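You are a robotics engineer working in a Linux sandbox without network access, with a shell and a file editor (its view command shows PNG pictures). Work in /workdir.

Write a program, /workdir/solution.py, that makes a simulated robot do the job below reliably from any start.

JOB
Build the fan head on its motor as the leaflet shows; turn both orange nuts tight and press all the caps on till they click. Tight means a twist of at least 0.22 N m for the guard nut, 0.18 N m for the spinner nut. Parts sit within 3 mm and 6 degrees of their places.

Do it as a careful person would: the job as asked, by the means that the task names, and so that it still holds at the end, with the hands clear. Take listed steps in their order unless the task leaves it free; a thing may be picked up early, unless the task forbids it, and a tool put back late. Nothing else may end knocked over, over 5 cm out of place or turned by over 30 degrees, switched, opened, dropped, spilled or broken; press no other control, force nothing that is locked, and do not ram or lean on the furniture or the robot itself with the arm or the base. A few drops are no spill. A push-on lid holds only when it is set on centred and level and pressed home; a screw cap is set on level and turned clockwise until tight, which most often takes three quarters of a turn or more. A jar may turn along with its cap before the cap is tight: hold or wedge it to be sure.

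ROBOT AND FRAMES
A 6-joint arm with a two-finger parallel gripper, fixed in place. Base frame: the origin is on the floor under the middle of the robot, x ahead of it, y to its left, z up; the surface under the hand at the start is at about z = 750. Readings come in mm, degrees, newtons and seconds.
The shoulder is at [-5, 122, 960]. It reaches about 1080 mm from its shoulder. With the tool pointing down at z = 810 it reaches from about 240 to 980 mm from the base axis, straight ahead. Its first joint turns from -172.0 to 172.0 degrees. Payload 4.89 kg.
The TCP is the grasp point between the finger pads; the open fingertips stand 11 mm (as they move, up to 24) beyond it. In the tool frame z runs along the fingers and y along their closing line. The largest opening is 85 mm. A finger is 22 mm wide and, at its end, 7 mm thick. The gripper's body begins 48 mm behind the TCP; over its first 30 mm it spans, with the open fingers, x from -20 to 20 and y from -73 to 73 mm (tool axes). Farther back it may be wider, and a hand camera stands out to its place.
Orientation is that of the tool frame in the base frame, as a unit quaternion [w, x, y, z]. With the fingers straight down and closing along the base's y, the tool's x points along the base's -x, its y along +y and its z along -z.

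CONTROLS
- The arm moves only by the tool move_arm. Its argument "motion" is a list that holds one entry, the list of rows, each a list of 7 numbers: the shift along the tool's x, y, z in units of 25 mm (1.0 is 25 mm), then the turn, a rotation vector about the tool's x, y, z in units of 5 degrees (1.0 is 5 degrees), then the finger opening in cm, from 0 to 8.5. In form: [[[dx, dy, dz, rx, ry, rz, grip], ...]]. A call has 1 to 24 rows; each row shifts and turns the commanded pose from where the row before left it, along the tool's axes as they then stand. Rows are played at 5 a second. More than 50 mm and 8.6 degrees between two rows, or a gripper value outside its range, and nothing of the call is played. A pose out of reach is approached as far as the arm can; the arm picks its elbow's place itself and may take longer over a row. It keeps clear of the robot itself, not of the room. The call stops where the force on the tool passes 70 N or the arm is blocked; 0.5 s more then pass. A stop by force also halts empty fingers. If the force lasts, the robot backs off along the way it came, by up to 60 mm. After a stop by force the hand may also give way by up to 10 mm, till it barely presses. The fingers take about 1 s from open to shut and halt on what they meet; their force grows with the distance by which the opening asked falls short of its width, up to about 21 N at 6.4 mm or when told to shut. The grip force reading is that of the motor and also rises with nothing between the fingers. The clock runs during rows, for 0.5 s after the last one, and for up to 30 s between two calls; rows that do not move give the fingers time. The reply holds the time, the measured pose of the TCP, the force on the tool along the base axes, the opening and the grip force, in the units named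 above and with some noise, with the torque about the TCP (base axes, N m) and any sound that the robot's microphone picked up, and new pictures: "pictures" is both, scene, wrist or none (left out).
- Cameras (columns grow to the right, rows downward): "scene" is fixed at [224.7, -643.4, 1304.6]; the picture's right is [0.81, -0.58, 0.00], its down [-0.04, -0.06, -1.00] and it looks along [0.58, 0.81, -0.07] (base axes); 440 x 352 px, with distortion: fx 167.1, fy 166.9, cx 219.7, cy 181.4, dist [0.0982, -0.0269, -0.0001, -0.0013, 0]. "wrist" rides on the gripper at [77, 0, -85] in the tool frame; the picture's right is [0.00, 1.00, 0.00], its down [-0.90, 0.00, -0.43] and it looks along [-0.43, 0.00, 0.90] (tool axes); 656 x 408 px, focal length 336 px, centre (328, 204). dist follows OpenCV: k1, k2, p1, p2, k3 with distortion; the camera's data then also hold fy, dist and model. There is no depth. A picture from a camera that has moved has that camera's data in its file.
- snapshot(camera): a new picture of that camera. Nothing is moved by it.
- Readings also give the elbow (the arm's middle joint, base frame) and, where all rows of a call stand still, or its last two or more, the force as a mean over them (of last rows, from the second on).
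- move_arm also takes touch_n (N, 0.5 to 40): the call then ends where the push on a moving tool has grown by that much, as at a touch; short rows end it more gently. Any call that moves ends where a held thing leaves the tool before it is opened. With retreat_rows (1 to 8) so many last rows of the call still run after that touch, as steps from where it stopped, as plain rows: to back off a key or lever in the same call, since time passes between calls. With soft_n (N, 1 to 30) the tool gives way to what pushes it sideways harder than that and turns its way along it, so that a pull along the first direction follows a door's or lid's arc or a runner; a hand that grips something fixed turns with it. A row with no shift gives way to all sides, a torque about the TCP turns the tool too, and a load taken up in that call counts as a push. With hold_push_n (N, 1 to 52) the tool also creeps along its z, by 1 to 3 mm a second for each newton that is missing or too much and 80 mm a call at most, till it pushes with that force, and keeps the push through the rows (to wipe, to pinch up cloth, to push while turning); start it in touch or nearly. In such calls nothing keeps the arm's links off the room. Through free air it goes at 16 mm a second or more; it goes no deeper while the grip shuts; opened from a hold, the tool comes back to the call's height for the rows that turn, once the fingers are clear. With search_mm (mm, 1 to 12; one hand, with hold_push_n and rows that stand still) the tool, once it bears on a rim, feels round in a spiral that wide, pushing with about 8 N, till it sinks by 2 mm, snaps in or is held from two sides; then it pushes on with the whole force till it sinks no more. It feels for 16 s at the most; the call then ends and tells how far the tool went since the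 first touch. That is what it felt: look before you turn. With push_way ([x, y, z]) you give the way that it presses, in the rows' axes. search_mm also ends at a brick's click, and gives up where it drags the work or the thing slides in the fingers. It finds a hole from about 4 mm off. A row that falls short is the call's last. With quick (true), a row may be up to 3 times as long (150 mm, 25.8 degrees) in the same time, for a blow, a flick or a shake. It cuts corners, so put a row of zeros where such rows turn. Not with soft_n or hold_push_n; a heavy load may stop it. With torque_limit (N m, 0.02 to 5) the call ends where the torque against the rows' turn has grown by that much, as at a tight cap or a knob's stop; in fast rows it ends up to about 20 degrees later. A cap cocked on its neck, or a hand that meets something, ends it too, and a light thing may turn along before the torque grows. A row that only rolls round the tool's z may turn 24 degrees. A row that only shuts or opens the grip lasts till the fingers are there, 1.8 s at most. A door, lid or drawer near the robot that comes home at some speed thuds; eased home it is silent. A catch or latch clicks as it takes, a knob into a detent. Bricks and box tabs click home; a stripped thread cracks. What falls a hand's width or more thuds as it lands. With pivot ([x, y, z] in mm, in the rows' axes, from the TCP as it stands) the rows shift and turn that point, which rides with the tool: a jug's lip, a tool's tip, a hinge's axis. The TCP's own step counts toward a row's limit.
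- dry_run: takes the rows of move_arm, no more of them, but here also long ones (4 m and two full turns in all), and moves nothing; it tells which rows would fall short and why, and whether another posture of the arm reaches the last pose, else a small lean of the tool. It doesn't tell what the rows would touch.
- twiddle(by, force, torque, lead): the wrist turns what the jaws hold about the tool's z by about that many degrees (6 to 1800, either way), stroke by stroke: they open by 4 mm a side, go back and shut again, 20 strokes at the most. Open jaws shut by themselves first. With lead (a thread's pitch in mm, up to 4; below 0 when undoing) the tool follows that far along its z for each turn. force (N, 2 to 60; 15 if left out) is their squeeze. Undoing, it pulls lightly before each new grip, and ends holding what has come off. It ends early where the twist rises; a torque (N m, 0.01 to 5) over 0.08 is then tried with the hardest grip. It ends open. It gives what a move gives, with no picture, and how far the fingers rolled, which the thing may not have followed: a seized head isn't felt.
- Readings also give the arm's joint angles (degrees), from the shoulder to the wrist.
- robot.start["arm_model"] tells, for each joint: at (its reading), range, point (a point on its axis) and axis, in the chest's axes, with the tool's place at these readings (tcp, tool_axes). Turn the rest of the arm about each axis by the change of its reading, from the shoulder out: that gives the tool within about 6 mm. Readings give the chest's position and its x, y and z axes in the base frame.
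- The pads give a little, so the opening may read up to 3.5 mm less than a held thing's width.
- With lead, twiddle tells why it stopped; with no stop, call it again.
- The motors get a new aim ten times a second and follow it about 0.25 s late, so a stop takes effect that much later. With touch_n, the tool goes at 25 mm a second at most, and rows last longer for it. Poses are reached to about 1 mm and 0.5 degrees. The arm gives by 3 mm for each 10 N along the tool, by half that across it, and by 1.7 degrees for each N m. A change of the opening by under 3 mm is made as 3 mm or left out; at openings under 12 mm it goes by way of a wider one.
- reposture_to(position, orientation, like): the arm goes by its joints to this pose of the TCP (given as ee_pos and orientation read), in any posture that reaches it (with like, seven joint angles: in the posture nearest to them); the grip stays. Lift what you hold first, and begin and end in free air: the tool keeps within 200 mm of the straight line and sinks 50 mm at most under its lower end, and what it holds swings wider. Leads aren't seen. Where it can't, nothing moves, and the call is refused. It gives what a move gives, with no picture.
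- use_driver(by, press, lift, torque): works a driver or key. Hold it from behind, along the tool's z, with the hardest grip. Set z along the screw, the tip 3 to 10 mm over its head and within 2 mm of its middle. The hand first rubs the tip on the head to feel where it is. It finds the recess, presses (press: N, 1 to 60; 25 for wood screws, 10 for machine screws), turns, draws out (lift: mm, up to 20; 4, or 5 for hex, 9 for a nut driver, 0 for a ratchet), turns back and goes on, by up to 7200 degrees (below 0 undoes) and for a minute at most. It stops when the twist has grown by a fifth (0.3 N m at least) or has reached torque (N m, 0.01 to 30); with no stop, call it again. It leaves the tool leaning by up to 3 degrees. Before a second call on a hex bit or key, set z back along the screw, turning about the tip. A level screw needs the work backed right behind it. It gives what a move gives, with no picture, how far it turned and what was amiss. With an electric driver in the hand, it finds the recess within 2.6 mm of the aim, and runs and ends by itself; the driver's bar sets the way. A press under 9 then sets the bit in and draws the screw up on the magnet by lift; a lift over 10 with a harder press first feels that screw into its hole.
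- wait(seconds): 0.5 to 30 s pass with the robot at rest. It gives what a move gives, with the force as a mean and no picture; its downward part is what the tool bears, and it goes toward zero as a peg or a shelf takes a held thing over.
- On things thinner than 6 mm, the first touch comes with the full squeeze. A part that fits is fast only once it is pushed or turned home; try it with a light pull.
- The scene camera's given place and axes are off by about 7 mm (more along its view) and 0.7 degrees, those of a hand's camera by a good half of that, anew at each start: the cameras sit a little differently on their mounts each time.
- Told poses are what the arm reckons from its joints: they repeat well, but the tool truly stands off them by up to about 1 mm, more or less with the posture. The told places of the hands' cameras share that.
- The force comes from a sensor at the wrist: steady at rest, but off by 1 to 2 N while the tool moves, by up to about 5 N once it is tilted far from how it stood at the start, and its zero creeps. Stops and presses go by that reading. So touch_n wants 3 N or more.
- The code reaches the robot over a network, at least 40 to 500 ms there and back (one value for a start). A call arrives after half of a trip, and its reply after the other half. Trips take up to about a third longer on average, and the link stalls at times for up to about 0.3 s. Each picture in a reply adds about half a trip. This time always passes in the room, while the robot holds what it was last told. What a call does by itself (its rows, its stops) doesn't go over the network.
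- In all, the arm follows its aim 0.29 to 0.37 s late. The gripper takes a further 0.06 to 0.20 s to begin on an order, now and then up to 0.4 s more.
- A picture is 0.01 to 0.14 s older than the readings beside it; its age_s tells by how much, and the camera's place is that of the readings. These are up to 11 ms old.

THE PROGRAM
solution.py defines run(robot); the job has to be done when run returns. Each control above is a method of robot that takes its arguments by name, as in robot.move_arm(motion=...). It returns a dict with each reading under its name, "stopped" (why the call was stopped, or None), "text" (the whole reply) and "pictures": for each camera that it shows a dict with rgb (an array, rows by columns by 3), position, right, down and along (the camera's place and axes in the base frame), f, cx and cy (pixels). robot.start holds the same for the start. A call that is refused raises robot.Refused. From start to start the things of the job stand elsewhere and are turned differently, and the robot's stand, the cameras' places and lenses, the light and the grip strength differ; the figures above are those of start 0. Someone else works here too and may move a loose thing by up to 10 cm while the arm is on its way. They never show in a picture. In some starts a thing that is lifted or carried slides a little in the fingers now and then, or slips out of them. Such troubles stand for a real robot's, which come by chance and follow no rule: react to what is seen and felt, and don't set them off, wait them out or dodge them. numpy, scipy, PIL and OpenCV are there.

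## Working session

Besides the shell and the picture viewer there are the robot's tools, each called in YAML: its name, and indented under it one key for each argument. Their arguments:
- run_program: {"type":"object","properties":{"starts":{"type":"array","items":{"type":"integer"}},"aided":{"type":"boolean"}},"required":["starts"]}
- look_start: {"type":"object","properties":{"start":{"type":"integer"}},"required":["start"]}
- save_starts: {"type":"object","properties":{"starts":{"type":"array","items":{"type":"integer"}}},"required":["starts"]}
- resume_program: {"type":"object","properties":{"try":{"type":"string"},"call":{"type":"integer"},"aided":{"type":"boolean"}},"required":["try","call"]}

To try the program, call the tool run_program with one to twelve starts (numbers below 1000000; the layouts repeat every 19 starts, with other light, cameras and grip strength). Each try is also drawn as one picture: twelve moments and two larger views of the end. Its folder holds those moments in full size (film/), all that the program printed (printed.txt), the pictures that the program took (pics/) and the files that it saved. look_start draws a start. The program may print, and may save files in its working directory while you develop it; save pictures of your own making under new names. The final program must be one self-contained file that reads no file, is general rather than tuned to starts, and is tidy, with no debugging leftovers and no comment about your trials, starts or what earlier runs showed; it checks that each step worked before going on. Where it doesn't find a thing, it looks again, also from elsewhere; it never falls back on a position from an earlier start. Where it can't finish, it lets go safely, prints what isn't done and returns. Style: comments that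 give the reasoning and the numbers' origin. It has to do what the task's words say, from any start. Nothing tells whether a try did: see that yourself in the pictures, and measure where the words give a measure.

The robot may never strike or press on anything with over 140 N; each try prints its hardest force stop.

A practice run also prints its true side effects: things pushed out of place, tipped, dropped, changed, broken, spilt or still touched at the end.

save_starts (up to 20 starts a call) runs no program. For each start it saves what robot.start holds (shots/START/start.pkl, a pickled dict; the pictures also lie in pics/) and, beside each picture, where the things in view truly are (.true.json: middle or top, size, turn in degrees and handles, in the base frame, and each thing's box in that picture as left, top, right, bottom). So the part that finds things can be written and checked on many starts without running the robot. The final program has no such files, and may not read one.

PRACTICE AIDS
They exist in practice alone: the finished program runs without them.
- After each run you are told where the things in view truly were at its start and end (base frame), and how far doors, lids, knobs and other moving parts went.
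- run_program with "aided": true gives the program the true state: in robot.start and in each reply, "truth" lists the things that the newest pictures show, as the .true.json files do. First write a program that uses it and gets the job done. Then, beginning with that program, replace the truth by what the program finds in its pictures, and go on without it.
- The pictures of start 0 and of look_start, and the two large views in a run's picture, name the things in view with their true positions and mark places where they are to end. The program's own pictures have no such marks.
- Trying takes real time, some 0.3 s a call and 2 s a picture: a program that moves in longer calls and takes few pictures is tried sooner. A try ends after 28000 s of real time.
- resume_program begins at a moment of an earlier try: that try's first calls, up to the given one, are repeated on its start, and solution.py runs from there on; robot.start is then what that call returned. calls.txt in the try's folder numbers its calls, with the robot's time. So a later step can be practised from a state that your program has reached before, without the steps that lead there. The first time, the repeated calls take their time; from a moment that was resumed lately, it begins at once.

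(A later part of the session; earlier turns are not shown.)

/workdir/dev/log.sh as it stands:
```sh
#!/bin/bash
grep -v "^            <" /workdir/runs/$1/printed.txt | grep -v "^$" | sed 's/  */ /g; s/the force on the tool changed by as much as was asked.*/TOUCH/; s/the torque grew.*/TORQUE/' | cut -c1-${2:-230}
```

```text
The fan head is built, both nuts are tight, and 7 of 7 caps were heard to click.
                                                                                                                                                                                                                                                                                                                                                                                                                                                                                                                                                                                                                                                                                                                                                                                                                                                                                                                                                                                                                                                                                                                                                                                                                                                                                                                                                                                                                                                                                                                                                                                                                                                                                                                                                                                                                                                                                                                                                                                                                                                                       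         built 20 clicks 7 cpu 95 ['23:put down spinner nut', '33:put down vane hub', '190:search vane True', '209:search vane True']

start 110: the program ran to its end; ended at 1119 s after 384 calls; force stops 0; side effects: none; picture: runs/021_start110/film.png
truly, at the start (base frame, mm): rear guard middle [373.0, 610.0, 784.0], turned -15.0 degrees; guard washer middle [537.0, 552.0, 768.0], turned -45.0 degrees; drive collar middle [428.0, 442.0, 769.0], turned -45.0 degrees; vane hub middle [757.0, 332.0, 766.0], turned -45.0 degrees; fan vane middle [383.0, 376.0, 775.0], turned 45.0 degrees; fan vane middle [433.0, 327.0, 775.0], turned 45.0 degrees; fan vane middle [482.0, 277.0, 775.0], turned 45.0 degrees; fan vane middle [532.0, 228.0, 775.0], turned 45.0 degrees; fan vane middle [581.0, 178.0, 775.0], turned 45.0 degrees; clamp disc middle [700.0, 276.0, 769.0], turned -45.0 degrees; front guard middle [815.0, 168.0, 786.0], turned -15.0 degrees; guard nut middle [477.0, 491.0, 765.0], turned -45.0 degrees; spinner nut middle [648.0, 224.0, 769.0], turned -45.0 degrees; rim cap middle [631.0, 129.0, 765.0], turned -45.0 degrees; rim cap middle [294.0, 440.0, 765.0], turned 179.0 degrees; rim cap middle [683.0, 33.0, 765.0], turned -180.0 degrees
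truly, at the end (base frame, mm): rear guard middle [598.0, 391.0, 874.0], turned -45.0 degrees; guard washer middle [598.0, 392.0, 852.0], turned -61.0 degrees; vane hub middle [598.0, 392.0, 884.0], turned -42.0 degrees; fan vane middle [548.0, 398.0, 887.0], turned 172.0 degrees; fan vane middle [636.0, 360.0, 887.0], turned -39.0 degrees; fan vane middle [579.0, 346.0, 887.0], turned -111.0 degrees; fan vane middle [642.0, 416.0, 887.0], turned 26.0 degrees; fan vane middle [586.0, 441.0, 887.0], turned 105.0 degrees; clamp disc middle [598.0, 393.0, 894.0], turned -36.0 degrees; front guard middle [597.0, 391.0, 916.0], turned 15.0 degrees; guard nut middle [598.0, 392.0, 861.0], turned -62.0 degrees; spinner nut middle [598.0, 392.0, 908.0], turned -53.0 degrees; rim cap middle [676.0, 313.0, 898.0], turned -1.0 degrees; rim cap middle [627.0, 499.0, 898.0], turned 155.0 degrees; rim cap middle [519.0, 470.0, 898.0], turned -139.0 degrees; rim cap middle [490.0, 363.0, 898.0], turned -179.0 degrees
.]
 379   1106   lower 5 => True [  1.   -1.  181.7] goal [  0.9  -1.4 182. ]
 382   1114        [  0.4  -1.6 215. ] F [-3.0, -2.5, 24.0] w 0.0 heard: snap
 382   1114   press [597.3 390.8 950.5] => 949.73 
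 383   1118   check_seat hub cap =>  <hub cap [  1.   -1.3 180.8] yaw 29.4 tilt 0.8 q 0.68>True
The fan head is built, both nuts are tight, and 7 of 7 caps were heard to click.
                                                                                                                                                                                                                                                                                                                                                                                                                                                                                                                                                                                                                                                                                                                                                                                                                                                                                                                                                                                                                                                                                                                                                                                                                                                                                                                                                                                                                                                                                                                                                                                                                                                                                                                                                                                                                                                                                                                                                                                                                                                                                built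 20 clicks 7 cpu 83 ['144:SLIP vane row 4: ', '187:SLIP vane row 24:', '297:grasp failed', '326:inspect none']

start 111: the program ran to its end; ended at 1034 s after 357 calls; force stops 0; side effects: none; picture: runs/021_start111/film.png
truly, at the start (base frame, mm): rear guard middle [545.0, 666.0, 785.0], turned 44.0 degrees; vane hub middle [898.0, 332.0, 766.0], turned -45.0 degrees; fan vane middle [525.0, 376.0, 775.0], turned 45.0 degrees; fan vane middle [574.0, 327.0, 775.0], turned 45.0 degrees; fan vane middle [624.0, 277.0, 775.0], turned 45.0 degrees; fan vane middle [673.0, 228.0, 775.0], turned 45.0 degrees; fan vane middle [722.0, 179.0, 773.0], turned 44.0 degrees; clamp disc middle [841.0, 276.0, 769.0], turned -45.0 degrees; front guard middle [956.0, 168.0, 786.0], turned -15.0 degrees; guard nut middle [619.0, 491.0, 765.0], turned -45.0 degrees; spinner nut middle [750.0, 255.0, 769.0], turned -88.0 degrees; rim cap middle [750.0, 59.0, 757.0], turned 86.0 degrees; rim cap middle [605.0, 203.0, 757.0], turned 43.0 degrees; rim cap middle [484.0, 324.0, 757.0], turned -42.0 degrees; rim cap middle [836.0, 65.0, 765.0], turned -45.0 degrees; hub cap middle [880.0, 18.0, 769.0], turned -45.0 degrees
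truly, at the end (base frame, mm): rear guard middle [739.0, 394.0, 874.0], turned 14.0 degrees; guard washer middle [739.0, 394.0, 852.0], turned -61.0 degrees; vane hub middle [740.0, 393.0, 884.0], turned -53.0 degrees; fan vane middle [771.0, 354.0, 887.0], turned -51.0 degrees; fan vane middle [691.0, 407.0, 887.0], turned 165.0 degrees; fan vane middle [741.0, 444.0, 887.0], turned 87.0 degrees; fan vane middle [788.0, 407.0, 887.0], turned 15.0 degrees; fan vane middle [709.0, 354.0, 887.0], turned -129.0 degrees; clamp disc middle [740.0, 393.0, 894.0], turned -36.0 degrees; front guard middle [738.0, 394.0, 916.0], turned 15.0 degrees; guard nut middle [739.0, 393.0, 861.0], turned -66.0 degrees; rim cap middle [817.0, 315.0, 898.0], turned 175.0 degrees; rim cap middle [846.0, 422.0, 898.0], turned -87.0 degrees; rim cap middle [709.0, 287.0, 898.0], turned 71.0 degrees; rim cap middle [661.0, 473.0, 898.0], turned -132.0 degrees; rim cap middle [769.0, 501.0, 898.0], turned 13.0 degrees
2  0.   0.7] turned [0.  0.4 0. ]
 352   1020   lower 5 => True [ -1.1   1.1 181.6] goal [ -1.    0.2 182. ]
 355   1028        [ -1.    0.1 215.2] F [-3.6, -1.9, 25.5] w 0.0 heard: snap
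 355   1028   press [738.3 393.7 950.3] => 949.73 
 356   1032   check_seat hub cap =>  <hub cap [ -1.    0.7 181.1] yaw 29.7 tilt 0.6 q 0.64>True
The fan head is built, both nuts are tight, and 7 of 7 caps were heard to click.
                                                                                                                                                                                                                                                                                                                                                                                                                                                                                                                                                                                                                                                                                                                                                                                                                                                                                                                                                                                                                                                                                                                                                                                                                                                                                                                                                                                                                                                                                                                                                                                                                                                                                                                                                                                                                                                                                                                                                                                                                                                                                built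 20 clicks 7 cpu 64 ['23:put down spinner nut', '105:search drive collar True']

start 112: the program ran to its end; ended at 1057 s after 360 calls; force stops 0; side effects: none; picture: runs/021_start112/film.png
truly, at the start (base frame, mm): rear guard middle [479.0, 716.0, 784.0], turned -15.0 degrees; guard washer middle [643.0, 658.0, 768.0], turned -45.0 degrees; drive collar middle [534.0, 548.0, 769.0], turned -45.0 degrees; vane hub middle [863.0, 438.0, 766.0], turned -45.0 degrees; fan vane middle [490.0, 482.0, 775.0], turned 45.0 degrees; fan vane middle [539.0, 433.0, 775.0], turned 45.0 degrees; fan vane middle [588.0, 383.0, 775.0], turned 45.0 degrees; fan vane middle [638.0, 334.0, 775.0], turned 45.0 degrees; fan vane middle [687.0, 284.0, 775.0], turned 45.0 degrees; clamp disc middle [806.0, 382.0, 769.0], turned -45.0 degrees; front guard middle [921.0, 274.0, 786.0], turned -15.0 degrees; guard nut middle [583.0, 598.0, 765.0], turned -45.0 degrees; spinner nut middle [712.0, 371.0, 769.0], turned -137.0 degrees; rim cap middle [736.0, 190.0, 765.0], turned -166.0 degrees; rim cap middle [293.0, 584.0, 757.0], turned 179.0 degrees; rim cap middle [711.0, 169.0, 757.0], turned -20.0 degrees
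truly, at the end (base frame, mm): rear guard middle [704.0, 498.0, 874.0], turned -46.0 degrees; guard washer middle [704.0, 498.0, 852.0], turned -61.0 degrees; vane hub middle [704.0, 498.0, 884.0], turned -51.0 degrees; fan vane middle [675.0, 457.0, 887.0], turned -126.0 degrees; fan vane middle [655.0, 509.0, 887.0], turned 168.0 degrees; fan vane middle [704.0, 549.0, 887.0], turned 89.0 degrees; fan vane middle [752.0, 515.0, 887.0], turned 18.0 degrees; fan vane middle [737.0, 461.0, 887.0], turned -48.0 degrees; clamp disc middle [703.0, 498.0, 894.0], turned -37.0 degrees; front guard middle [704.0, 498.0, 916.0], turned 15.0 degrees; guard nut middle [704.0, 499.0, 861.0], turned -62.0 degrees; spinner nut middle [704.0, 498.0, 908.0], turned -140.0 degrees; rim cap middle [596.0, 471.0, 898.0], turned -18.0 degrees; rim cap middle [781.0, 419.0, 898.0], turned -107.0 degrees; rim cap middle [674.0, 391.0, 898.0], turned 8.0 degrees; rim cap middle [626.0, 578.0, 898.0], turned -172.0 degrees
  check_hold  => None moved [ 0.1 -0.1  0.3] turned [ 0. -1. -0.]
 355   1044   lower 5 => True [  0.4  -0.8 181.9] goal [  0.5  -0.6 182. ]
 358   1051        [  0.1  -0.6 214.8] F [-2.0, -1.5, 21.8] w 0.0 heard: snap
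 358   1051   press [704.1 496.7 950.8] => 949.83 
 359   1055   check_seat hub cap =>  <hub cap [  0.5  -0.3 180.6] yaw 29.3 tilt 0.8 q 0.65>True
The fan head is built, both nuts are tight, and 7 of 7 caps were heard to click.
                                                                                                                                                                                                                                                                                                                                                                                                                                                                                                                                                                                                                                                                                                                                                                                                                                                                                                                                                                                                                                                                                                                                                                                                                                                                                                                                                                                                                                                                                                                                                                                                                                                                                                                                                                                                                                                                                                                                                                                                                                                                                built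 20 clicks 7 cpu 67 ['25:put down spinner nut']

start 113: the program ran to its end; ended at 1292 s after 391 calls; force stops 0; side effects: none; picture: runs/021_start113/film.png
truly, at the start (base frame, mm): rear guard middle [585.0, 680.0, 784.0], turned -15.0 degrees; drive collar middle [640.0, 513.0, 769.0], turned -45.0 degrees; vane hub middle [969.0, 403.0, 766.0], turned -45.0 degrees; fan vane middle [596.0, 447.0, 775.0], turned 45.0 degrees; fan vane middle [645.0, 398.0, 775.0], turned 45.0 degrees; fan vane middle [695.0, 348.0, 775.0], turned 45.0 degrees; fan vane middle [744.0, 299.0, 775.0], turned 45.0 degrees; fan vane middle [794.0, 249.0, 775.0], turned 45.0 degrees; clamp disc middle [912.0, 346.0, 769.0], turned -45.0 degrees; front guard middle [1027.0, 239.0, 786.0], turned -15.0 degrees; guard nut middle [689.0, 562.0, 765.0], turned -45.0 degrees; spinner nut middle [861.0, 295.0, 769.0], turned -45.0 degrees; rim cap middle [504.0, 448.0, 757.0], turned -54.0 degrees; rim cap middle [426.0, 526.0, 757.0], turned -144.0 degrees; rim cap middle [435.0, 562.0, 765.0], turned 109.0 degrees; hub cap middle [951.0, 88.0, 769.0], turned -45.0 degrees
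truly, at the end (base frame, mm): rear guard middle [811.0, 464.0, 874.0], turned -46.0 degrees; guard washer middle [811.0, 464.0, 852.0], turned -16.0 degrees; vane hub middle [810.0, 464.0, 884.0], turned -46.0 degrees; fan vane middle [854.0, 488.0, 887.0], turned 29.0 degrees; fan vane middle [788.0, 419.0, 887.0], turned -115.0 degrees; fan vane middle [801.0, 514.0, 887.0], turned 101.0 degrees; fan vane middle [843.0, 427.0, 887.0], turned -50.0 degrees; fan vane middle [761.0, 475.0, 887.0], turned 166.0 degrees; clamp disc middle [810.0, 464.0, 894.0], turned -36.0 degrees; front guard middle [810.0, 464.0, 916.0], turned 14.0 degrees; guard nut middle [810.0, 464.0, 861.0], turned -72.0 degrees; rim cap middle [733.0, 543.0, 898.0], turned -148.0 degrees; rim cap middle [888.0, 385.0, 898.0], turned 48.0 degrees; rim cap middle [781.0, 357.0, 898.0], turned -109.0 degrees; rim cap middle [918.0, 492.0, 898.0], turned -74.0 degrees; rim cap middle [840.0, 571.0, 898.0], turned -8.0 degrees
 5 => True [ -0.2   1.2 182.7] goal [ -0.    1.8 182. ]
 389   1286        [ -0.7   0.1 215.4] F [0.5, -0.4, 21.2] w 0.0 heard: snap
 389   1286   press [811.1 465.4 951.7] => 951.38 
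 390   1289   check_seat hub cap =>  <hub cap [  0.1   1.6 180.8] yaw 28.9 tilt 0.4 q 0.66>True
The fan head is built, both nuts are tight, and 7 of 7 caps were heard to click.
                                                                                                                                                                                                                                                                                                                                                                                                                                                                                                                                                                                                                                                                                                                                                                                                                                                                                                                                                                                                                                                                                                                                                                                                                                                                                                                                                                                                                                                                                                                                                                                                                                                                                                                                                                                                                                                                                                                                                                                                                                                                                built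 20 clicks 7 cpu 161 ['26:put down vane hub', '158:SLIP vane row 13:', '287:search front guard False', '292:search front guard True']

start 114: the program ran to its end; ended at 1264 s after 408 calls; force stops 0; side effects: none; picture: runs/021_start114/film.png
truly, at the start (base frame, mm): rear guard middle [444.0, 610.0, 784.0], turned -15.0 degrees; guard washer middle [608.0, 552.0, 768.0], turned -45.0 degrees; drive collar middle [499.0, 442.0, 769.0], turned -45.0 degrees; vane hub middle [827.0, 332.0, 766.0], turned -45.0 degrees; fan vane middle [454.0, 376.0, 775.0], turned 45.0 degrees; fan vane middle [504.0, 327.0, 775.0], turned 45.0 degrees; fan vane middle [553.0, 277.0, 775.0], turned 45.0 degrees; fan vane middle [603.0, 228.0, 775.0], turned 45.0 degrees; fan vane middle [652.0, 178.0, 775.0], turned 45.0 degrees; clamp disc middle [771.0, 276.0, 769.0], turned -45.0 degrees; front guard middle [885.0, 168.0, 786.0], turned -15.0 degrees; guard nut middle [548.0, 491.0, 765.0], turned -45.0 degrees; spinner nut middle [719.0, 224.0, 769.0], turned -45.0 degrees; rim cap middle [637.0, 101.0, 757.0], turned 23.0 degrees; rim cap middle [363.0, 431.0, 765.0], turned -96.0 degrees; rim cap middle [765.0, 65.0, 765.0], turned -45.0 degrees
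truly, at the end (base frame, mm): rear guard middle [667.0, 392.0, 874.0], turned -46.0 degrees; guard washer middle [668.0, 393.0, 852.0], turned -61.0 degrees; vane hub middle [669.0, 393.0, 884.0], turned -44.0 degrees; fan vane middle [619.0, 398.0, 887.0], turned 174.0 degrees; fan vane middle [703.0, 356.0, 887.0], turned -48.0 degrees; fan vane middle [644.0, 348.0, 887.0], turned -120.0 degrees; fan vane middle [712.0, 417.0, 887.0], turned 31.0 degrees; fan vane middle [658.0, 442.0, 887.0], turned 102.0 degrees; clamp disc middle [668.0, 392.0, 894.0], turned -36.0 degrees; front guard middle [667.0, 392.0, 916.0], turned 14.0 degrees; guard nut middle [668.0, 392.0, 861.0], turned -62.0 degrees; rim cap middle [637.0, 285.0, 898.0], turned 50.0 degrees; rim cap middle [697.0, 499.0, 898.0], turned -47.0 degrees; rim cap middle [590.0, 472.0, 898.0], turned -107.0 degrees; rim cap middle [775.0, 420.0, 898.0], turned -49.0 degrees; rim cap middle [745.0, 313.0, 898.0], turned -151.0 degrees
 ]
 406   1259        [ -0.3  -0.9 215.3] F [-0.3, -3.4, 22.4] w 0.0 heard: snap
 406   1259   press [665.7 392.4 949.8] => 949.33 
 407   1262   check_seat hub cap =>  <hub cap [ -0.6  -1.1 180.8] yaw 29.0 tilt 1.0 q 0.64>True
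The fan head is built, both nuts are tight, and 7 of 7 caps were heard to click.
                                                                                                                                                                                                                                                                                                                                                                                                                                                                                                                                                                                                                                                                                                                                                                                                                                                                                                                                                                                                                                                                                                                                                                                                                                                                                                                                                                                                                                                                                                                                                                                                                                                                                                                                                                                                                                                                                                                                                                                                                                                                                built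 20 clicks 7 cpu 102 ['186:search vane True', '196:grasp failed', '202:grasp failed', '210:grasp failed', '218:grasp failed', '226:grasp failed', '228:inspect none', '377:inspect none']

start 115: the program ran to its end; ended at 1117 s after 366 calls; force stops 0; side effects: none; picture: runs/021_start115/film.png
truly, at the start (base frame, mm): rear guard middle [373.0, 680.0, 784.0], turned -15.0 degrees; guard washer middle [537.0, 622.0, 768.0], turned -45.0 degrees; drive collar middle [428.0, 513.0, 769.0], turned -45.0 degrees; vane hub middle [757.0, 403.0, 766.0], turned -45.0 degrees; fan vane middle [383.0, 447.0, 775.0], turned 45.0 degrees; fan vane middle [433.0, 398.0, 775.0], turned 45.0 degrees; fan vane middle [482.0, 348.0, 775.0], turned 45.0 degrees; fan vane middle [532.0, 299.0, 775.0], turned 45.0 degrees; fan vane middle [581.0, 249.0, 775.0], turned 45.0 degrees; clamp disc middle [700.0, 346.0, 769.0], turned -45.0 degrees; front guard middle [815.0, 239.0, 786.0], turned -15.0 degrees; guard nut middle [477.0, 562.0, 765.0], turned -45.0 degrees; spinner nut middle [648.0, 295.0, 769.0], turned -45.0 degrees; rim cap middle [429.0, 308.0, 757.0], turned -13.0 degrees; rim cap middle [319.0, 419.0, 757.0], turned -110.0 degrees; rim cap middle [262.0, 513.0, 765.0], turned 31.0 degrees
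truly, at the end (base frame, mm): rear guard middle [598.0, 463.0, 874.0], turned -45.0 degrees; guard washer middle [598.0, 463.0, 852.0], turned -60.0 degrees; vane hub middle [598.0, 464.0, 884.0], turned -41.0 degrees; fan vane middle [577.0, 418.0, 887.0], turned -117.0 degrees; fan vane middle [589.0, 513.0, 887.0], turned 99.0 degrees; fan vane middle [641.0, 491.0, 887.0], turned 34.0 degrees; fan vane middle [548.0, 466.0, 887.0], turned 178.0 degrees; fan vane middle [637.0, 432.0, 887.0], turned -39.0 degrees; clamp disc middle [598.0, 463.0, 894.0], turned -38.0 degrees; front guard middle [598.0, 463.0, 916.0], turned 15.0 degrees; guard nut middle [598.0, 463.0, 861.0], turned -61.0 degrees; rim cap middle [676.0, 384.0, 898.0], turned 76.0 degrees; rim cap middle [569.0, 356.0, 898.0], turned -79.0 degrees; rim cap middle [627.0, 570.0, 898.0], turned -7.0 degrees; rim cap middle [491.0, 435.0, 898.0], turned 1.0 degrees; rim cap middle [520.0, 542.0, 898.0], turned -15.0 degrees
se now lies on the ro
 361   1103   lower 5 => True [  0.2  -0.5 182.1] goal [  0.6  -0.  182. ]
 364   1111        [  0.8  -0.  214.9] F [-3.3, -1.8, 23.7] w 0.0 heard: snap
 364   1111   press [598.8 462.7 951.8] => 950.93 
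 365   1115   check_seat hub cap =>  <hub cap [  0.7  -0.  180.8] yaw 29.5 tilt 0.1 q 0.70>True
The fan head is built, both nuts are tight, and 7 of 7 caps were heard to click.
                                                                                                                                                                                                                                                                                                                                                                                                                                                                                                                                                                                                                                                                                                                                                                                                                                                                                                                                                                                                                                                                                                                                                                                                                                                                                                                                                                                                                                                                                                                                                                                                                                                                                                                                                                                                                                                                                                                                                                                                                                                                                built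 20 clicks 7 cpu 78 ['94:search drive collar True', '267:grasp failed', '309:inspect none']

start 116: the program ran to its end; ended at 1135 s after 378 calls; force stops 0; side effects: none; picture: runs/021_start116/film.png
truly, at the start (base frame, mm): rear guard middle [409.0, 786.0, 784.0], turned -15.0 degrees; vane hub middle [792.0, 509.0, 766.0], turned -45.0 degrees; fan vane middle [419.0, 553.0, 775.0], turned 45.0 degrees; fan vane middle [468.0, 504.0, 775.0], turned 45.0 degrees; fan vane middle [518.0, 454.0, 775.0], turned 45.0 degrees; fan vane middle [567.0, 405.0, 775.0], turned 45.0 degrees; fan vane middle [617.0, 355.0, 775.0], turned 45.0 degrees; clamp disc middle [735.0, 453.0, 769.0], turned -45.0 degrees; front guard middle [850.0, 345.0, 786.0], turned -15.0 degrees; guard nut middle [545.0, 636.0, 765.0], turned 156.0 degrees; spinner nut middle [665.0, 437.0, 769.0], turned -177.0 degrees; rim cap middle [666.0, 305.0, 765.0], turned -45.0 degrees; rim cap middle [672.0, 267.0, 765.0], turned -14.0 degrees; rim cap middle [730.0, 242.0, 765.0], turned -45.0 degrees; hub cap middle [774.0, 194.0, 769.0], turned -45.0 degrees
truly, at the end (base frame, mm): rear guard middle [632.0, 570.0, 874.0], turned -45.0 degrees; vane hub middle [633.0, 570.0, 884.0], turned -49.0 degrees; fan vane middle [627.0, 620.0, 887.0], turned 98.0 degrees; fan vane middle [679.0, 591.0, 887.0], turned 25.0 degrees; fan vane middle [667.0, 533.0, 887.0], turned -46.0 degrees; fan vane middle [585.0, 583.0, 887.0], turned 163.0 degrees; fan vane middle [607.0, 527.0, 887.0], turned -121.0 degrees; clamp disc middle [633.0, 569.0, 894.0], turned -36.0 degrees; front guard middle [631.0, 570.0, 916.0], turned 15.0 degrees; guard nut middle [633.0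, 569.0, 861.0], turned 159.0 degrees; rim cap middle [740.0, 598.0, 898.0], turned -15.0 degrees; rim cap middle [711.0, 491.0, 898.0], turned -45.0 degrees; rim cap middle [554.0, 648.0, 898.0], turned 31.0 degrees; rim cap middle [603.0, 463.0, 898.0], turned 88.0 degrees; rim cap middle [661.0, 677.0, 898.0], turned 122.0 degrees; hub cap middle [631.0, 570.0, 944.0], turned -15.0 degrees
oal [ -1.6  -0.2 182. ]
 376   1129        [ -1.4   0.2 214.8] F [-0.6, -2.3, 21.4] w 0.0 heard: snap
 376   1129   press [631.  570.2 950.2] => 949.23 
 377   1133   check_seat hub cap =>  <hub cap [ -1.6  -0.5 180.2] yaw 30.2 tilt 0.3 q 0.70 err [-0.2 -0.1 -0.9] tilt 0>True
The fan head is built, both nuts are tight, and 7 of 7 caps were heard to click.
                                                                                                                                                                                                                                                                                                                                                                                                                                                                                                                                                                                                                                                                                                                                                                                                                                                                                                                                                                                                                                                                                                                                                                                                                                                                                                                                                                                                                                                                                                                                                                                                                                                                                                              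                                                                                                                                                                                                                                                                                                                                                                  built 20 clicks 7 cpu 72 ['25:put down guard nut', '35:put down spinner nut', '152:search vane True', '305:grasp failed', '347:inspect none']

start 117: the program ran to its end; ended at 767 s after 283 calls; force stops 0; side effects: none; picture: runs/021_start117/film.png
truly, at the start (base frame, mm): rear guard middle [409.0, 716.0, 784.0], turned -15.0 degrees; guard washer middle [573.0, 658.0, 768.0], turned -45.0 degrees; drive collar middle [463.0, 548.0, 769.0], turned -45.0 degrees; vane hub middle [792.0, 438.0, 766.0], turned -45.0 degrees; fan vane middle [419.0, 482.0, 775.0], turned 45.0 degrees; fan vane middle [468.0, 433.0, 775.0], turned 45.0 degrees; fan vane middle [518.0, 383.0, 775.0], turned 45.0 degrees; fan vane middle [567.0, 334.0, 775.0], turned 45.0 degrees; fan vane middle [617.0, 284.0, 775.0], turned 45.0 degrees; clamp disc middle [735.0, 382.0, 769.0], turned -45.0 degrees; front guard middle [850.0, 274.0, 786.0], turned -15.0 degrees; guard nut middle [513.0, 598.0, 765.0], turned -45.0 degrees; spinner nut middle [684.0, 330.0, 769.0], turned -45.0 degrees; rim cap middle [576.0, 233.0, 757.0], turned 31.0 degrees; rim cap middle [239.0, 555.0, 757.0], turned 139.0 degrees; rim cap middle [694.0, 180.0, 765.0], turned 90.0 degrees
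truly, at the end (base frame, mm): rear guard middle [633.0, 498.0, 874.0], turned -45.0 degrees; vane hub middle [633.0, 499.0, 884.0], turned -61.0 degrees; fan vane middle [660.0, 457.0, 884.0], turned -57.0 degrees; fan vane middle [682.0, 506.0, 883.0], turned 8.0 degrees; fan vane middle [631.0, 254.0, 765.0], turned 41.0 degrees; clamp disc middle [735.0, 382.0, 769.0], turned -45.0 degrees; front guard middle [850.0, 274.0, 786.0], turned -15.0 degrees; spinner nut middle [684.0, 330.0, 769.0], turned -45.0 degrees; rim cap middle [576.0, 233.0, 757.0], turned 31.0 degrees; rim cap middle [694.0, 180.0, 765.0], turned 90.0 degrees; rim cap middle [730.0, 171.0, 765.0], turned -45.0 degrees; hub cap middle [774.0, 124.0, 769.0], turned -45.0 degrees; motor housing middle [633.0, 498.0, 833.0], turned -45.0 degrees; fan head tray middle [601.0, 467.0, 764.0], turned -45.0 degrees
48 lean 10) => False w 15.6
 282    764   !! take no vane could be found and picked up
Stopped: no vane could be found and picked up. Not done: vane, clamp disc, spinner nut, front guard, rim cap, hub cap.
                                                                                                                                                                                                                                                                                                                                                                                                                                                                                                                                                                                                                                                                                                                                                                                                                                                                                                                                                                                                                                                                                                                                                                                                                                                                                                                                              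                                                                                                                                                                                                                                                                                                                                                                                                                                                                                                                                                                                                                                                                                                                                  built 9 clicks 0 cpu 44 ['209:grasp failed', '216:grasp failed', '224:grasp failed', '231:grasp failed', '239:grasp failed', '246:grasp failed', '253:grasp failed', '260:grasp failed', '267:grasp failed', '274:grasp failed', '282:grasp failed', '282:take:no vane could be found and picked up']

start 118: the program ran to its end; ended at 1099 s after 370 calls; force stops 0; side effects: none; picture: runs/021_start118/film.png
truly, at the start (base frame, mm): rear guard middle [388.0, 658.0, 784.0], turned 122.0 degrees; guard washer middle [573.0, 587.0, 768.0], turned -45.0 degrees; drive collar middle [463.0, 477.0, 769.0], turned -45.0 degrees; vane hub middle [792.0, 368.0, 766.0], turned -45.0 degrees; fan vane middle [419.0, 412.0, 775.0], turned 45.0 degrees; fan vane middle [468.0, 362.0, 775.0], turned 45.0 degrees; fan vane middle [518.0, 313.0, 775.0], turned 45.0 degrees; fan vane middle [567.0, 263.0, 775.0], turned 45.0 degrees; fan vane middle [617.0, 214.0, 775.0], turned 45.0 degrees; clamp disc middle [735.0, 311.0, 769.0], turned -45.0 degrees; front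 guard middle [850.0, 204.0, 786.0], turned -15.0 degrees; guard nut middle [513.0, 527.0, 765.0], turned -45.0 degrees; spinner nut middle [703.0, 365.0, 769.0], turned 37.0 degrees; rim cap middle [553.0, 185.0, 757.0], turned 170.0 degrees; rim cap middle [634.0, 143.0, 765.0], turned -125.0 degrees; rim cap middle [439.0, 297.0, 757.0], turned -142.0 degrees
truly, at the end (base frame, mm): rear guard middle [633.0, 427.0, 874.0], turned 75.0 degrees; guard washer middle [633.0, 427.0, 852.0], turned -55.0 degrees; vane hub middle [633.0, 428.0, 884.0], turned -60.0 degrees; fan vane middle [598.0, 392.0, 887.0], turned -136.0 degrees; fan vane middle [660.0, 385.0, 887.0], turned -57.0 degrees; fan vane middle [587.0, 447.0, 887.0], turned 158.0 degrees; fan vane middle [682.0, 439.0, 887.0], turned 14.0 degrees; fan vane middle [637.0, 478.0, 887.0], turned 86.0 degrees; clamp disc middle [633.0, 427.0, 894.0], turned -37.0 degrees; front guard middle [633.0, 427.0, 916.0], turned 15.0 degrees; guard nut middle [633.0, 428.0, 861.0], turned -59.0 degrees; rim cap middle [711.0, 348.0, 898.0], turned -101.0 degrees; rim cap middle [555.0, 506.0, 898.0], turned -155.0 degrees; rim cap middle [604.0, 320.0, 898.0], turned 84.0 degrees; rim cap middle [740.0, 455.0, 898.0], turned 14.0 degrees; rim cap middle [662.0, 534.0, 898.0], turned 141.0 degrees
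_hold  => None moved [-0.2 -0.   0.8] turned [ 0.   0.2 -0. ]
 367   1092   lower 5 => True [  1.3   0.2 181.2] goal [  1.3  -0.5 182. ]
 368   1094        [  0.8  -1.  204.2] F [-0.5, 0.1, 0.3] w 45.9 heard: snap
 369   1097   check_seat hub cap =>  <hub cap [  1.4   0.1 181. ] yaw 29.4 tilt 0.8 q 0.64>True
The fan head is built, both nuts are tight, and 7 of 7 caps were heard to click.
                                                                                                                                                                                                                                                                                                                                                                                                                                                                                                                                                                                                                                                                                                                                                                                                                                                                                                                                                                                                                                                                                                                                                                                                                                                                                                                                                                                                                                                                                                                                                                                                                                                                                                                                                                                                                                                                                                                                                                                                                                                                                built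 20 clicks 7 cpu 68 ['23:put down spinner nut', '157:search vane True', '259:SLIP front guard row 9: ']
```

```bash
cd /workdir && dev/log.sh 021_start117 260 | awk '$1>=185' | head -90
```

```text
 185 538 [ 160.2 -211.7 43.8] F [-0.5, -0.8, 0.7] w 16.0 stopped in row 2: TOUCH
 187 540 grasp plan cost 27.4 held [-4.3 0. 22.5] w 16 ([ 160.2 -211.6 36.6] yaw 44 lean 18) -> ([ 0.3 -5.7 154.6] yaw -132 lean 15) => False w 16.0
 187 540 choose => plan cost 31.1 held [ 4.3 0. 22.5] w 16 ([ 160.2 -211.6 36.6] yaw -136 lean 18) -> ([ 0.3 -5.7 154.6] yaw 48 lean 15) 
 189 548 inspect <vane [ 166.9 -205.6 15.6] yaw 41.3 tilt 20.0 q 0.81 err [ 0.7 1.1 -1.4] tilt 19 dyaw 0.3> => <vane [ 167. -207.1 15.3] yaw 41.2 tilt 20.0 q 0.78 err [-0.1 0. -1.4] tilt 19 dyaw 0.2> 
 189 548 choose => plan cost 30.2 held [ 4.3 0. 22.5] w 16 ([ 160.2 -213.3 36.2] yaw -136 lean 18) -> ([ 0.3 -5.7 154.6] yaw 48 lean 15) 
 191 553 [ 159.8 -214. 43.7] F [-0.8, -1.1, 1.4] w 16.3 stopped in row 5: TOUCH
 192 554 [ 159.8 -214.1 43.6] F [-0.8, -1.0, 0.7] w 16.3 stopped in row 3: TOUCH
 194 557 grasp plan cost 30.2 held [ 4.3 0. 22.5] w 16 ([ 160.2 -213.3 36.2] yaw -136 lean 18) -> ([ 0.3 -5.7 154.6] yaw 48 lean 15) => False w 16.3
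 194 557 choose => plan cost 31.9 held [-4.3 0. 22.5] w 16 ([ 160.2 -213.3 36.2] yaw 44 lean 18) -> ([ 0.3 -5.7 154.6] yaw -132 lean 15) 
 196 564 inspect <vane [ 167. -207.1 15.3] yaw 41.2 tilt 20.0 q 0.78 err [-0.1 0. -1.4] tilt 19 dyaw 0.2> => <vane [ 167.1 -205.3 15.5] yaw 41.2 tilt 19.9 q 0.79 err [ 1.2 1.2 -1.5] tilt 19 dyaw 0.2> 
 196 564 choose => plan cost 31.8 held [-4.3 0. 22.5] w 16 ([ 160.4 -211.3 36.5] yaw 44 lean 18) -> ([ 0.3 -5.7 154.6] yaw -132 lean 15) 
 198 569 [ 160.6 -211.2 43.7] F [-0.1, -0.7, 0.3] w 15.6 stopped in row 5: TOUCH
 199 570 [ 160.5 -211.3 43.7] F [-0.3, -1.3, 0.8] w 15.6 stopped in row 3: TOUCH
 201 572 grasp plan cost 31.8 held [-4.3 0. 22.5] w 16 ([ 160.4 -211.3 36.5] yaw 44 lean 18) -> ([ 0.3 -5.7 154.6] yaw -132 lean 15) => False w 15.6
 201 572 choose => plan cost 35.3 held [-4.4 0. 21.2] w 16 ([ 160.7 -209.5 35.7] yaw 44 lean 17) -> ([ 0.4 -7.7 154.1] yaw -132 lean 10) 
 203 578 inspect <vane [ 167.1 -205.3 15.5] yaw 41.2 tilt 19.9 q 0.79 err [ 1.2 1.2 -1.5] tilt 19 dyaw 0.2> => <vane [ 166.9 -205.7 15.3] yaw 41.2 tilt 19.9 q 0.80 err [ 0.7 1. -1.6] tilt 19 dyaw 0.2> 
 203 578 choose => plan cost 36.0 held [ 4.3 -0. 22.5] w 16 ([ 160.3 -211.7 36.3] yaw -136 lean 18) -> ([ 0.3 -5.7 154.6] yaw 48 lean 15) 
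 206 588 [ 159.9 -212. 43.9] F [-0.5, -0.7, 0.3] w 16.0 stopped in row 5: TOUCH
 207 589 [ 159.9 -212.1 43.9] F [-0.5, -0.9, 0.6] w 16.0 stopped in row 3: TOUCH
 209 592 grasp plan cost 36.0 held [ 4.3 -0. 22.5] w 16 ([ 160.3 -211.7 36.3] yaw -136 lean 18) -> ([ 0.3 -5.7 154.6] yaw 48 lean 15) => False w 16.0
 209 592 choose => plan cost 37.0 held [-4.4 0. 21.2] w 16 ([ 160.6 -209.9 35.6] yaw 44 lean 17) -> ([ 0.4 -7.7 154.1] yaw -132 lean 10) 
 211 599 inspect <vane [ 166.9 -205.7 15.3] yaw 41.2 tilt 19.9 q 0.80 err [ 0.7 1. -1.6] tilt 19 dyaw 0.2> => <vane [ 166.9 -205.1 14.2] yaw 41.4 tilt 19.8 q 0.80 err [ 1.1 1.5 -2.6] tilt 19 dyaw 0.4> 
 211 599 choose => plan cost 41.0 held [-4.3 0. 22.5] w 21 ([ 160.3 -211.3 35.2] yaw 44 lean 18) -> ([ 0.3 -5.7 154.6] yaw -132 lean 15) 
 213 603 [ 160.7 -211.3 46.5] F [-0.2, -1.2, 0.3] w 20.7 stopped in row 3: TOUCH
 214 604 [ 160.7 -211.1 46.4] F [-0.4, -1.1, 1.6] w 20.7 stopped in row 3: TOUCH
 216 607 grasp plan cost 41.0 held [-4.3 0. 22.5] w 21 ([ 160.3 -211.3 35.2] yaw 44 lean 18) -> ([ 0.3 -5.7 154.6] yaw -132 lean 15) => False w 20.7
 216 607 choose => plan cost 44.1 held [-4.4 0. 21.2] w 16 ([ 160.6 -209.4 34.4] yaw 44 lean 17) -> ([ 0.4 -7.7 154.1] yaw -132 lean 10) 
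 218 613 inspect <vane [ 166.9 -205.1 14.2] yaw 41.4 tilt 19.8 q 0.80 err [ 1.1 1.5 -2.6] tilt 19 dyaw 0.4> => <vane [ 167.3 -205.2 14. ] yaw 41.4 tilt 19.5 q 0.80 err [ 1.3 1.3 -2.7] tilt 19 dyaw 0.4> 
 218 613 choose => plan cost 44.1 held [ 4.3 0. 22.5] w 21 ([ 160.8 -211.4 35. ] yaw -136 lean 18) -> ([ 0.3 -5.7 154.6] yaw 48 lean 15) 
 221 623 [ 160.9 -211.9 44.1] F [-0.5, -0.8, 1.1] w 20.7 stopped in row 5: TOUCH
 222 624 [ 160.8 -212. 44. ] F [-0.2, -0.9, 1.2] w 20.7 stopped in row 3: TOUCH
 224 627 grasp plan cost 44.1 held [ 4.3 0. 22.5] w 21 ([ 160.8 -211.4 35. ] yaw -136 lean 18) -> ([ 0.3 -5.7 154.6] yaw 48 lean 15) => False w 20.7
 224 627 choose => plan cost 45.1 held [-4.3 0. 22.5] w 21 ([ 160.8 -211.4 35. ] yaw 44 lean 18) -> ([ 0.3 -5.7 154.6] yaw -132 lean 15) 
 226 635 inspect <vane [ 167.3 -205.2 14. ] yaw 41.4 tilt 19.5 q 0.80 err [ 1.3 1.3 -2.7] tilt 19 dyaw 0.4> => <vane [ 166.8 -205.2 14.8] yaw 41.1 tilt 19.7 q 0.79 err [ 1. 1.4 -2.1] tilt 19 dyaw 0.1> 
 226 635 choose => plan cost 40.7 held [-4.4 0. 21.2] w 16 ([ 160.5 -209.5 35. ] yaw 44 lean 17) -> ([ 0.4 -7.7 154.1] yaw -132 lean 10) 
 228 639 [ 160.7 -209.8 44.1] F [-0.3, -0.5, 1.0] w 16.0 stopped in row 5: TOUCH
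 229 640 [ 160.6 -209.8 44.1] F [-0.5, -1.2, 0.8] w 16.0 stopped in row 3: TOUCH
 231 643 grasp plan cost 40.7 held [-4.4 0. 21.2] w 16 ([ 160.5 -209.5 35. ] yaw 44 lean 17) -> ([ 0.4 -7.7 154.1] yaw -132 lean 10) => False w 16.0
 231 643 choose => plan cost 44.3 held [ 4.4 0. 21.2] w 16 ([ 160.5 -209.5 35. ] yaw -136 lean 17) -> ([ 0.4 -7.7 154.1] yaw 48 lean 10) 
 233 651 inspect <vane [ 166.8 -205.2 14.8] yaw 41.1 tilt 19.7 q 0.79 err [ 1. 1.4 -2.1] tilt 19 dyaw 0.1> => <vane [ 167. -207.1 14.6] yaw 41.1 tilt 19.4 q 0.80 err [-0. 0. -1.6] tilt 19 dyaw 0.1> 
 233 651 choose => plan cost 42.6 held [-4.3 0. 22.5] w 16 ([ 160.2 -213.7 35.4] yaw 44 lean 19) -> ([ 0.3 -5.7 154.6] yaw -132 lean 15) 
 236 661 [ 161. -214.1 43.6] F [-0.6, -1.2, 1.1] w 16.0 stopped in row 5: TOUCH
 237 662 [ 160.9 -214.1 43.6] F [-0.7, -0.7, 0.7] w 16.0 stopped in row 2: TOUCH
 239 665 grasp plan cost 42.6 held [-4.3 0. 22.5] w 16 ([ 160.2 -213.7 35.4] yaw 44 lean 19) -> ([ 0.3 -5.7 154.6] yaw -132 lean 15) => False w 16.0
 239 665 choose => plan cost 44.0 held [ 4.3 0. 22.5] w 16 ([ 160.2 -213.7 35.4] yaw -136 lean 19) -> ([ 0.3 -5.7 154.6] yaw 48 lean 15) 
 241 672 inspect <vane [ 167. -207.1 14.6] yaw 41.1 tilt 19.4 q 0.80 err [-0. 0. -1.6] tilt 19 dyaw 0.1> => <vane [ 166.9 -206.9 15.4] yaw 41.1 tilt 20.0 q 0.78 err [ 0. 0.1 -1.3] tilt 19 dyaw 0.1> 
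 241 672 choose => plan cost 41.0 held [ 4.4 0. 21.2] w 16 ([ 160.4 -211.2 35.6] yaw -136 lean 18) -> ([ 0.4 -7.7 154.1] yaw 48 lean 10) 
 243 677 [ 160.6 -211.7 44. ] F [-1.6, -0.9, 0.8] w 16.0 stopped in row 5: TOUCH
 244 678 [ 160.4 -211.7 44. ] F [-1.1, -0.9, 0.5] w 16.0 stopped in row 2: TOUCH
 246 681 grasp plan cost 41.0 held [ 4.4 0. 21.2] w 16 ([ 160.4 -211.2 35.6] yaw -136 lean 18) -> ([ 0.4 -7.7 154.1] yaw 48 lean 10) => False w 16.0
 246 681 choose => plan cost 43.6 held [ 4.3 0. 22.5] w 21 ([ 160.2 -213.1 36.4] yaw -136 lean 18) -> ([ 0.3 -5.7 154.6] yaw 48 lean 15) 
 248 687 inspect <vane [ 166.9 -206.9 15.4] yaw 41.1 tilt 20.0 q 0.78 err [ 0. 0.1 -1.3] tilt 19 dyaw 0.1> => <vane [ 167.2 -207. 15.4] yaw 41.1 tilt 20.0 q 0.79 err [ 0.1 -0.1 -1.3] tilt 19 dyaw 0.1> 
 248 687 choose => plan cost 43.4 held [ 4.3 0. 22.5] w 16 ([ 160.4 -213.2 36.4] yaw -136 lean 18) -> ([ 0.3 -5.7 154.6] yaw 48 lean 15) 
 250 692 [ 159.9 -213.6 43.6] F [-0.4, -0.6, 0.8] w 15.6 stopped in row 5: TOUCH
 251 693 [ 159.9 -213.6 43.6] F [-0.5, -0.5, 0.8] w 15.6 stopped in row 2: TOUCH
 253 696 grasp plan cost 43.4 held [ 4.3 0. 22.5] w 16 ([ 160.4 -213.2 36.4] yaw -136 lean 18) -> ([ 0.3 -5.7 154.6] yaw 48 lean 15) => False w 15.6
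 253 696 choose => plan cost 44.7 held [-4.3 0. 22.5] w 16 ([ 160.4 -213.2 36.4] yaw 44 lean 18) -> ([ 0.3 -5.7 154.6] yaw -132 lean 15) 
 255 703 inspect <vane [ 167.2 -207. 15.4] yaw 41.1 tilt 20.0 q 0.79 err [ 0.1 -0.1 -1.3] tilt 19 dyaw 0.1> => <vane [ 167. -204.8 14. ] yaw 41.2 tilt 19.7 q 0.80 err [ 1.4 1.6 -2.8] tilt 19 dyaw 0.2> 
 255 703 choose => plan cost 51.3 held [-4.4 0. 21.2] w 16 ([ 160.7 -209.2 34.2] yaw 44 lean 17) -> ([ 0.4 -7.7 154.1] yaw -132 lean 10) 
 257 708 [ 161. -209.5 44. ] F [-0.5, -1.0, 0.7] w 16.0 stopped in row 5: TOUCH
 258 709 [ 160.9 -209.5 44. ] F [-0.9, -0.4, 0.8] w 16.0 stopped in row 3: TOUCH
 260 712 grasp plan cost 51.3 held [-4.4 0. 21.2] w 16 ([ 160.7 -209.2 34.2] yaw 44 lean 17) -> ([ 0.4 -7.7 154.1] yaw -132 lean 10) => False w 16.0
 260 712 choose => plan cost 54.1 held [-4.3 0. 22.5] w 16 ([ 160.4 -211. 35. ] yaw 44 lean 18) -> ([ 0.3 -5.7 154.6] yaw -132 lean 15) 
 262 718 inspect <vane [ 167. -204.8 14. ] yaw 41.2 tilt 19.7 q 0.80 err [ 1.4 1.6 -2.8] tilt 19 dyaw 0.2> => <vane [ 166.8 -205.1 14.3] yaw 41.0 tilt 19.7 q 0.79 err [ 1.2 1.5 -2.5] tilt 19 dyaw 0.0> 
 262 718 choose => plan cost 52.3 held [-4.3 0. 22.5] w 16 ([ 160.2 -211.2 35.3] yaw 44 lean 18) -> ([ 0.3 -5.7 154.6] yaw -132 lean 15) 
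 264 723 [ 160.2 -211.2 43.7] F [-0.8, -1.1, 0.9] w 15.6 stopped in row 5: TOUCH
 265 724 [ 160. -211.4 43.7] F [-0.7, -0.7, 1.1] w 15.6 stopped in row 2: TOUCH
 267 727 grasp plan cost 52.3 held [-4.3 0. 22.5] w 16 ([ 160.2 -211.2 35.3] yaw 44 lean 18) -> ([ 0.3 -5.7 154.6] yaw -132 lean 15) => False w 15.6
 267 727 choose => plan cost 52.7 held [ 4.4 0. 21.2] w 16 ([ 160.4 -209.4 34.6] yaw -136 lean 17) -> ([ 0.4 -7.7 154.1] yaw 48 lean 10) 
 269 734 inspect <vane [ 166.8 -205.1 14.3] yaw 41.0 tilt 19.7 q 0.79 err [ 1.2 1.5 -2.5] tilt 19 dyaw 0.0> => <vane [ 167. -207.1 14.7] yaw 41.2 tilt 19.7 q 0.79 err [-0.1 0.1 -1.5] tilt 19 dyaw 0.2> 
 269 734 choose => plan cost 48.6 held [ 4.3 0. 22.5] w 16 ([ 160.2 -213.6 35.5] yaw -136 lean 19) -> ([ 0.3 -5.7 154.6] yaw 48 lean 15) 
 271 739 [ 160.1 -213.9 43.7] F [-0.6, -1.0, 0.6] w 16.3 stopped in row 5: TOUCH
 272 740 [ 160.1 -213.9 43.7] F [-0.6, -0.9, 0.8] w 16.3 stopped in row 2: TOUCH
 274 743 grasp plan cost 48.6 held [ 4.3 0. 22.5] w 16 ([ 160.2 -213.6 35.5] yaw -136 lean 19) -> ([ 0.3 -5.7 154.6] yaw 48 lean 15) => False w 16.3
 274 743 choose => plan cost 51.9 held [-4.3 -0. 22.5] w 16 ([ 160.2 -213.6 35.5] yaw 44 lean 19) -> ([ 0.3 -5.7 154.6] yaw -132 lean 15) 
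 276 751 inspect <vane [ 167. -207.1 14.7] yaw 41.2 tilt 19.7 q 0.79 err [-0.1 0.1 -1.5] tilt 19 dyaw 0.2> => <vane [ 166.5 -205.6 15.4] yaw 41.0 tilt 19.9 q 0.80 err [ 0.6 1.2 -1.6] tilt 19 dyaw 0.0> 
 276 751 choose => plan cost 49.0 held [ 4.4 -0. 21.2] w 16 ([ 160.2 -209.8 35.6] yaw -136 lean 17) -> ([ 0.4 -7.7 154.1] yaw 48 lean 10) 
 279 761 [ 159.7 -209.6 44. ] F [-1.1, -0.9, 1.4] w 15.6 stopped in row 5: TOUCH
 280 762 [ 159.6 -209.7 44. ] F [-1.0, -0.8, 1.2] w 15.6 stopped in row 2: TOUCH
 282 764 grasp plan cost 49.0 held [ 4.4 -0. 21.2] w 16 ([ 160.2 -209.8 35.6] yaw -136 lean 17) -> ([ 0.4 -7.7 154.1] yaw 48 lean 10) => False w 15.6
 282 764 !! take no vane could be found and picked up
Stopped: no vane could be found and picked up. Not done: vane, clamp disc, spinner nut, front guard, rim cap, hub cap.
 built 9 clicks 0 cpu 44 ['209:grasp failed', '216:grasp failed', '224:grasp failed', '231:grasp failed', '239:grasp failed', '246:grasp failed', '253:grasp failed', '260:grasp failed', '267:grasp failed', '274:grasp failed', '282:grasp failed', '282:take:no v
```

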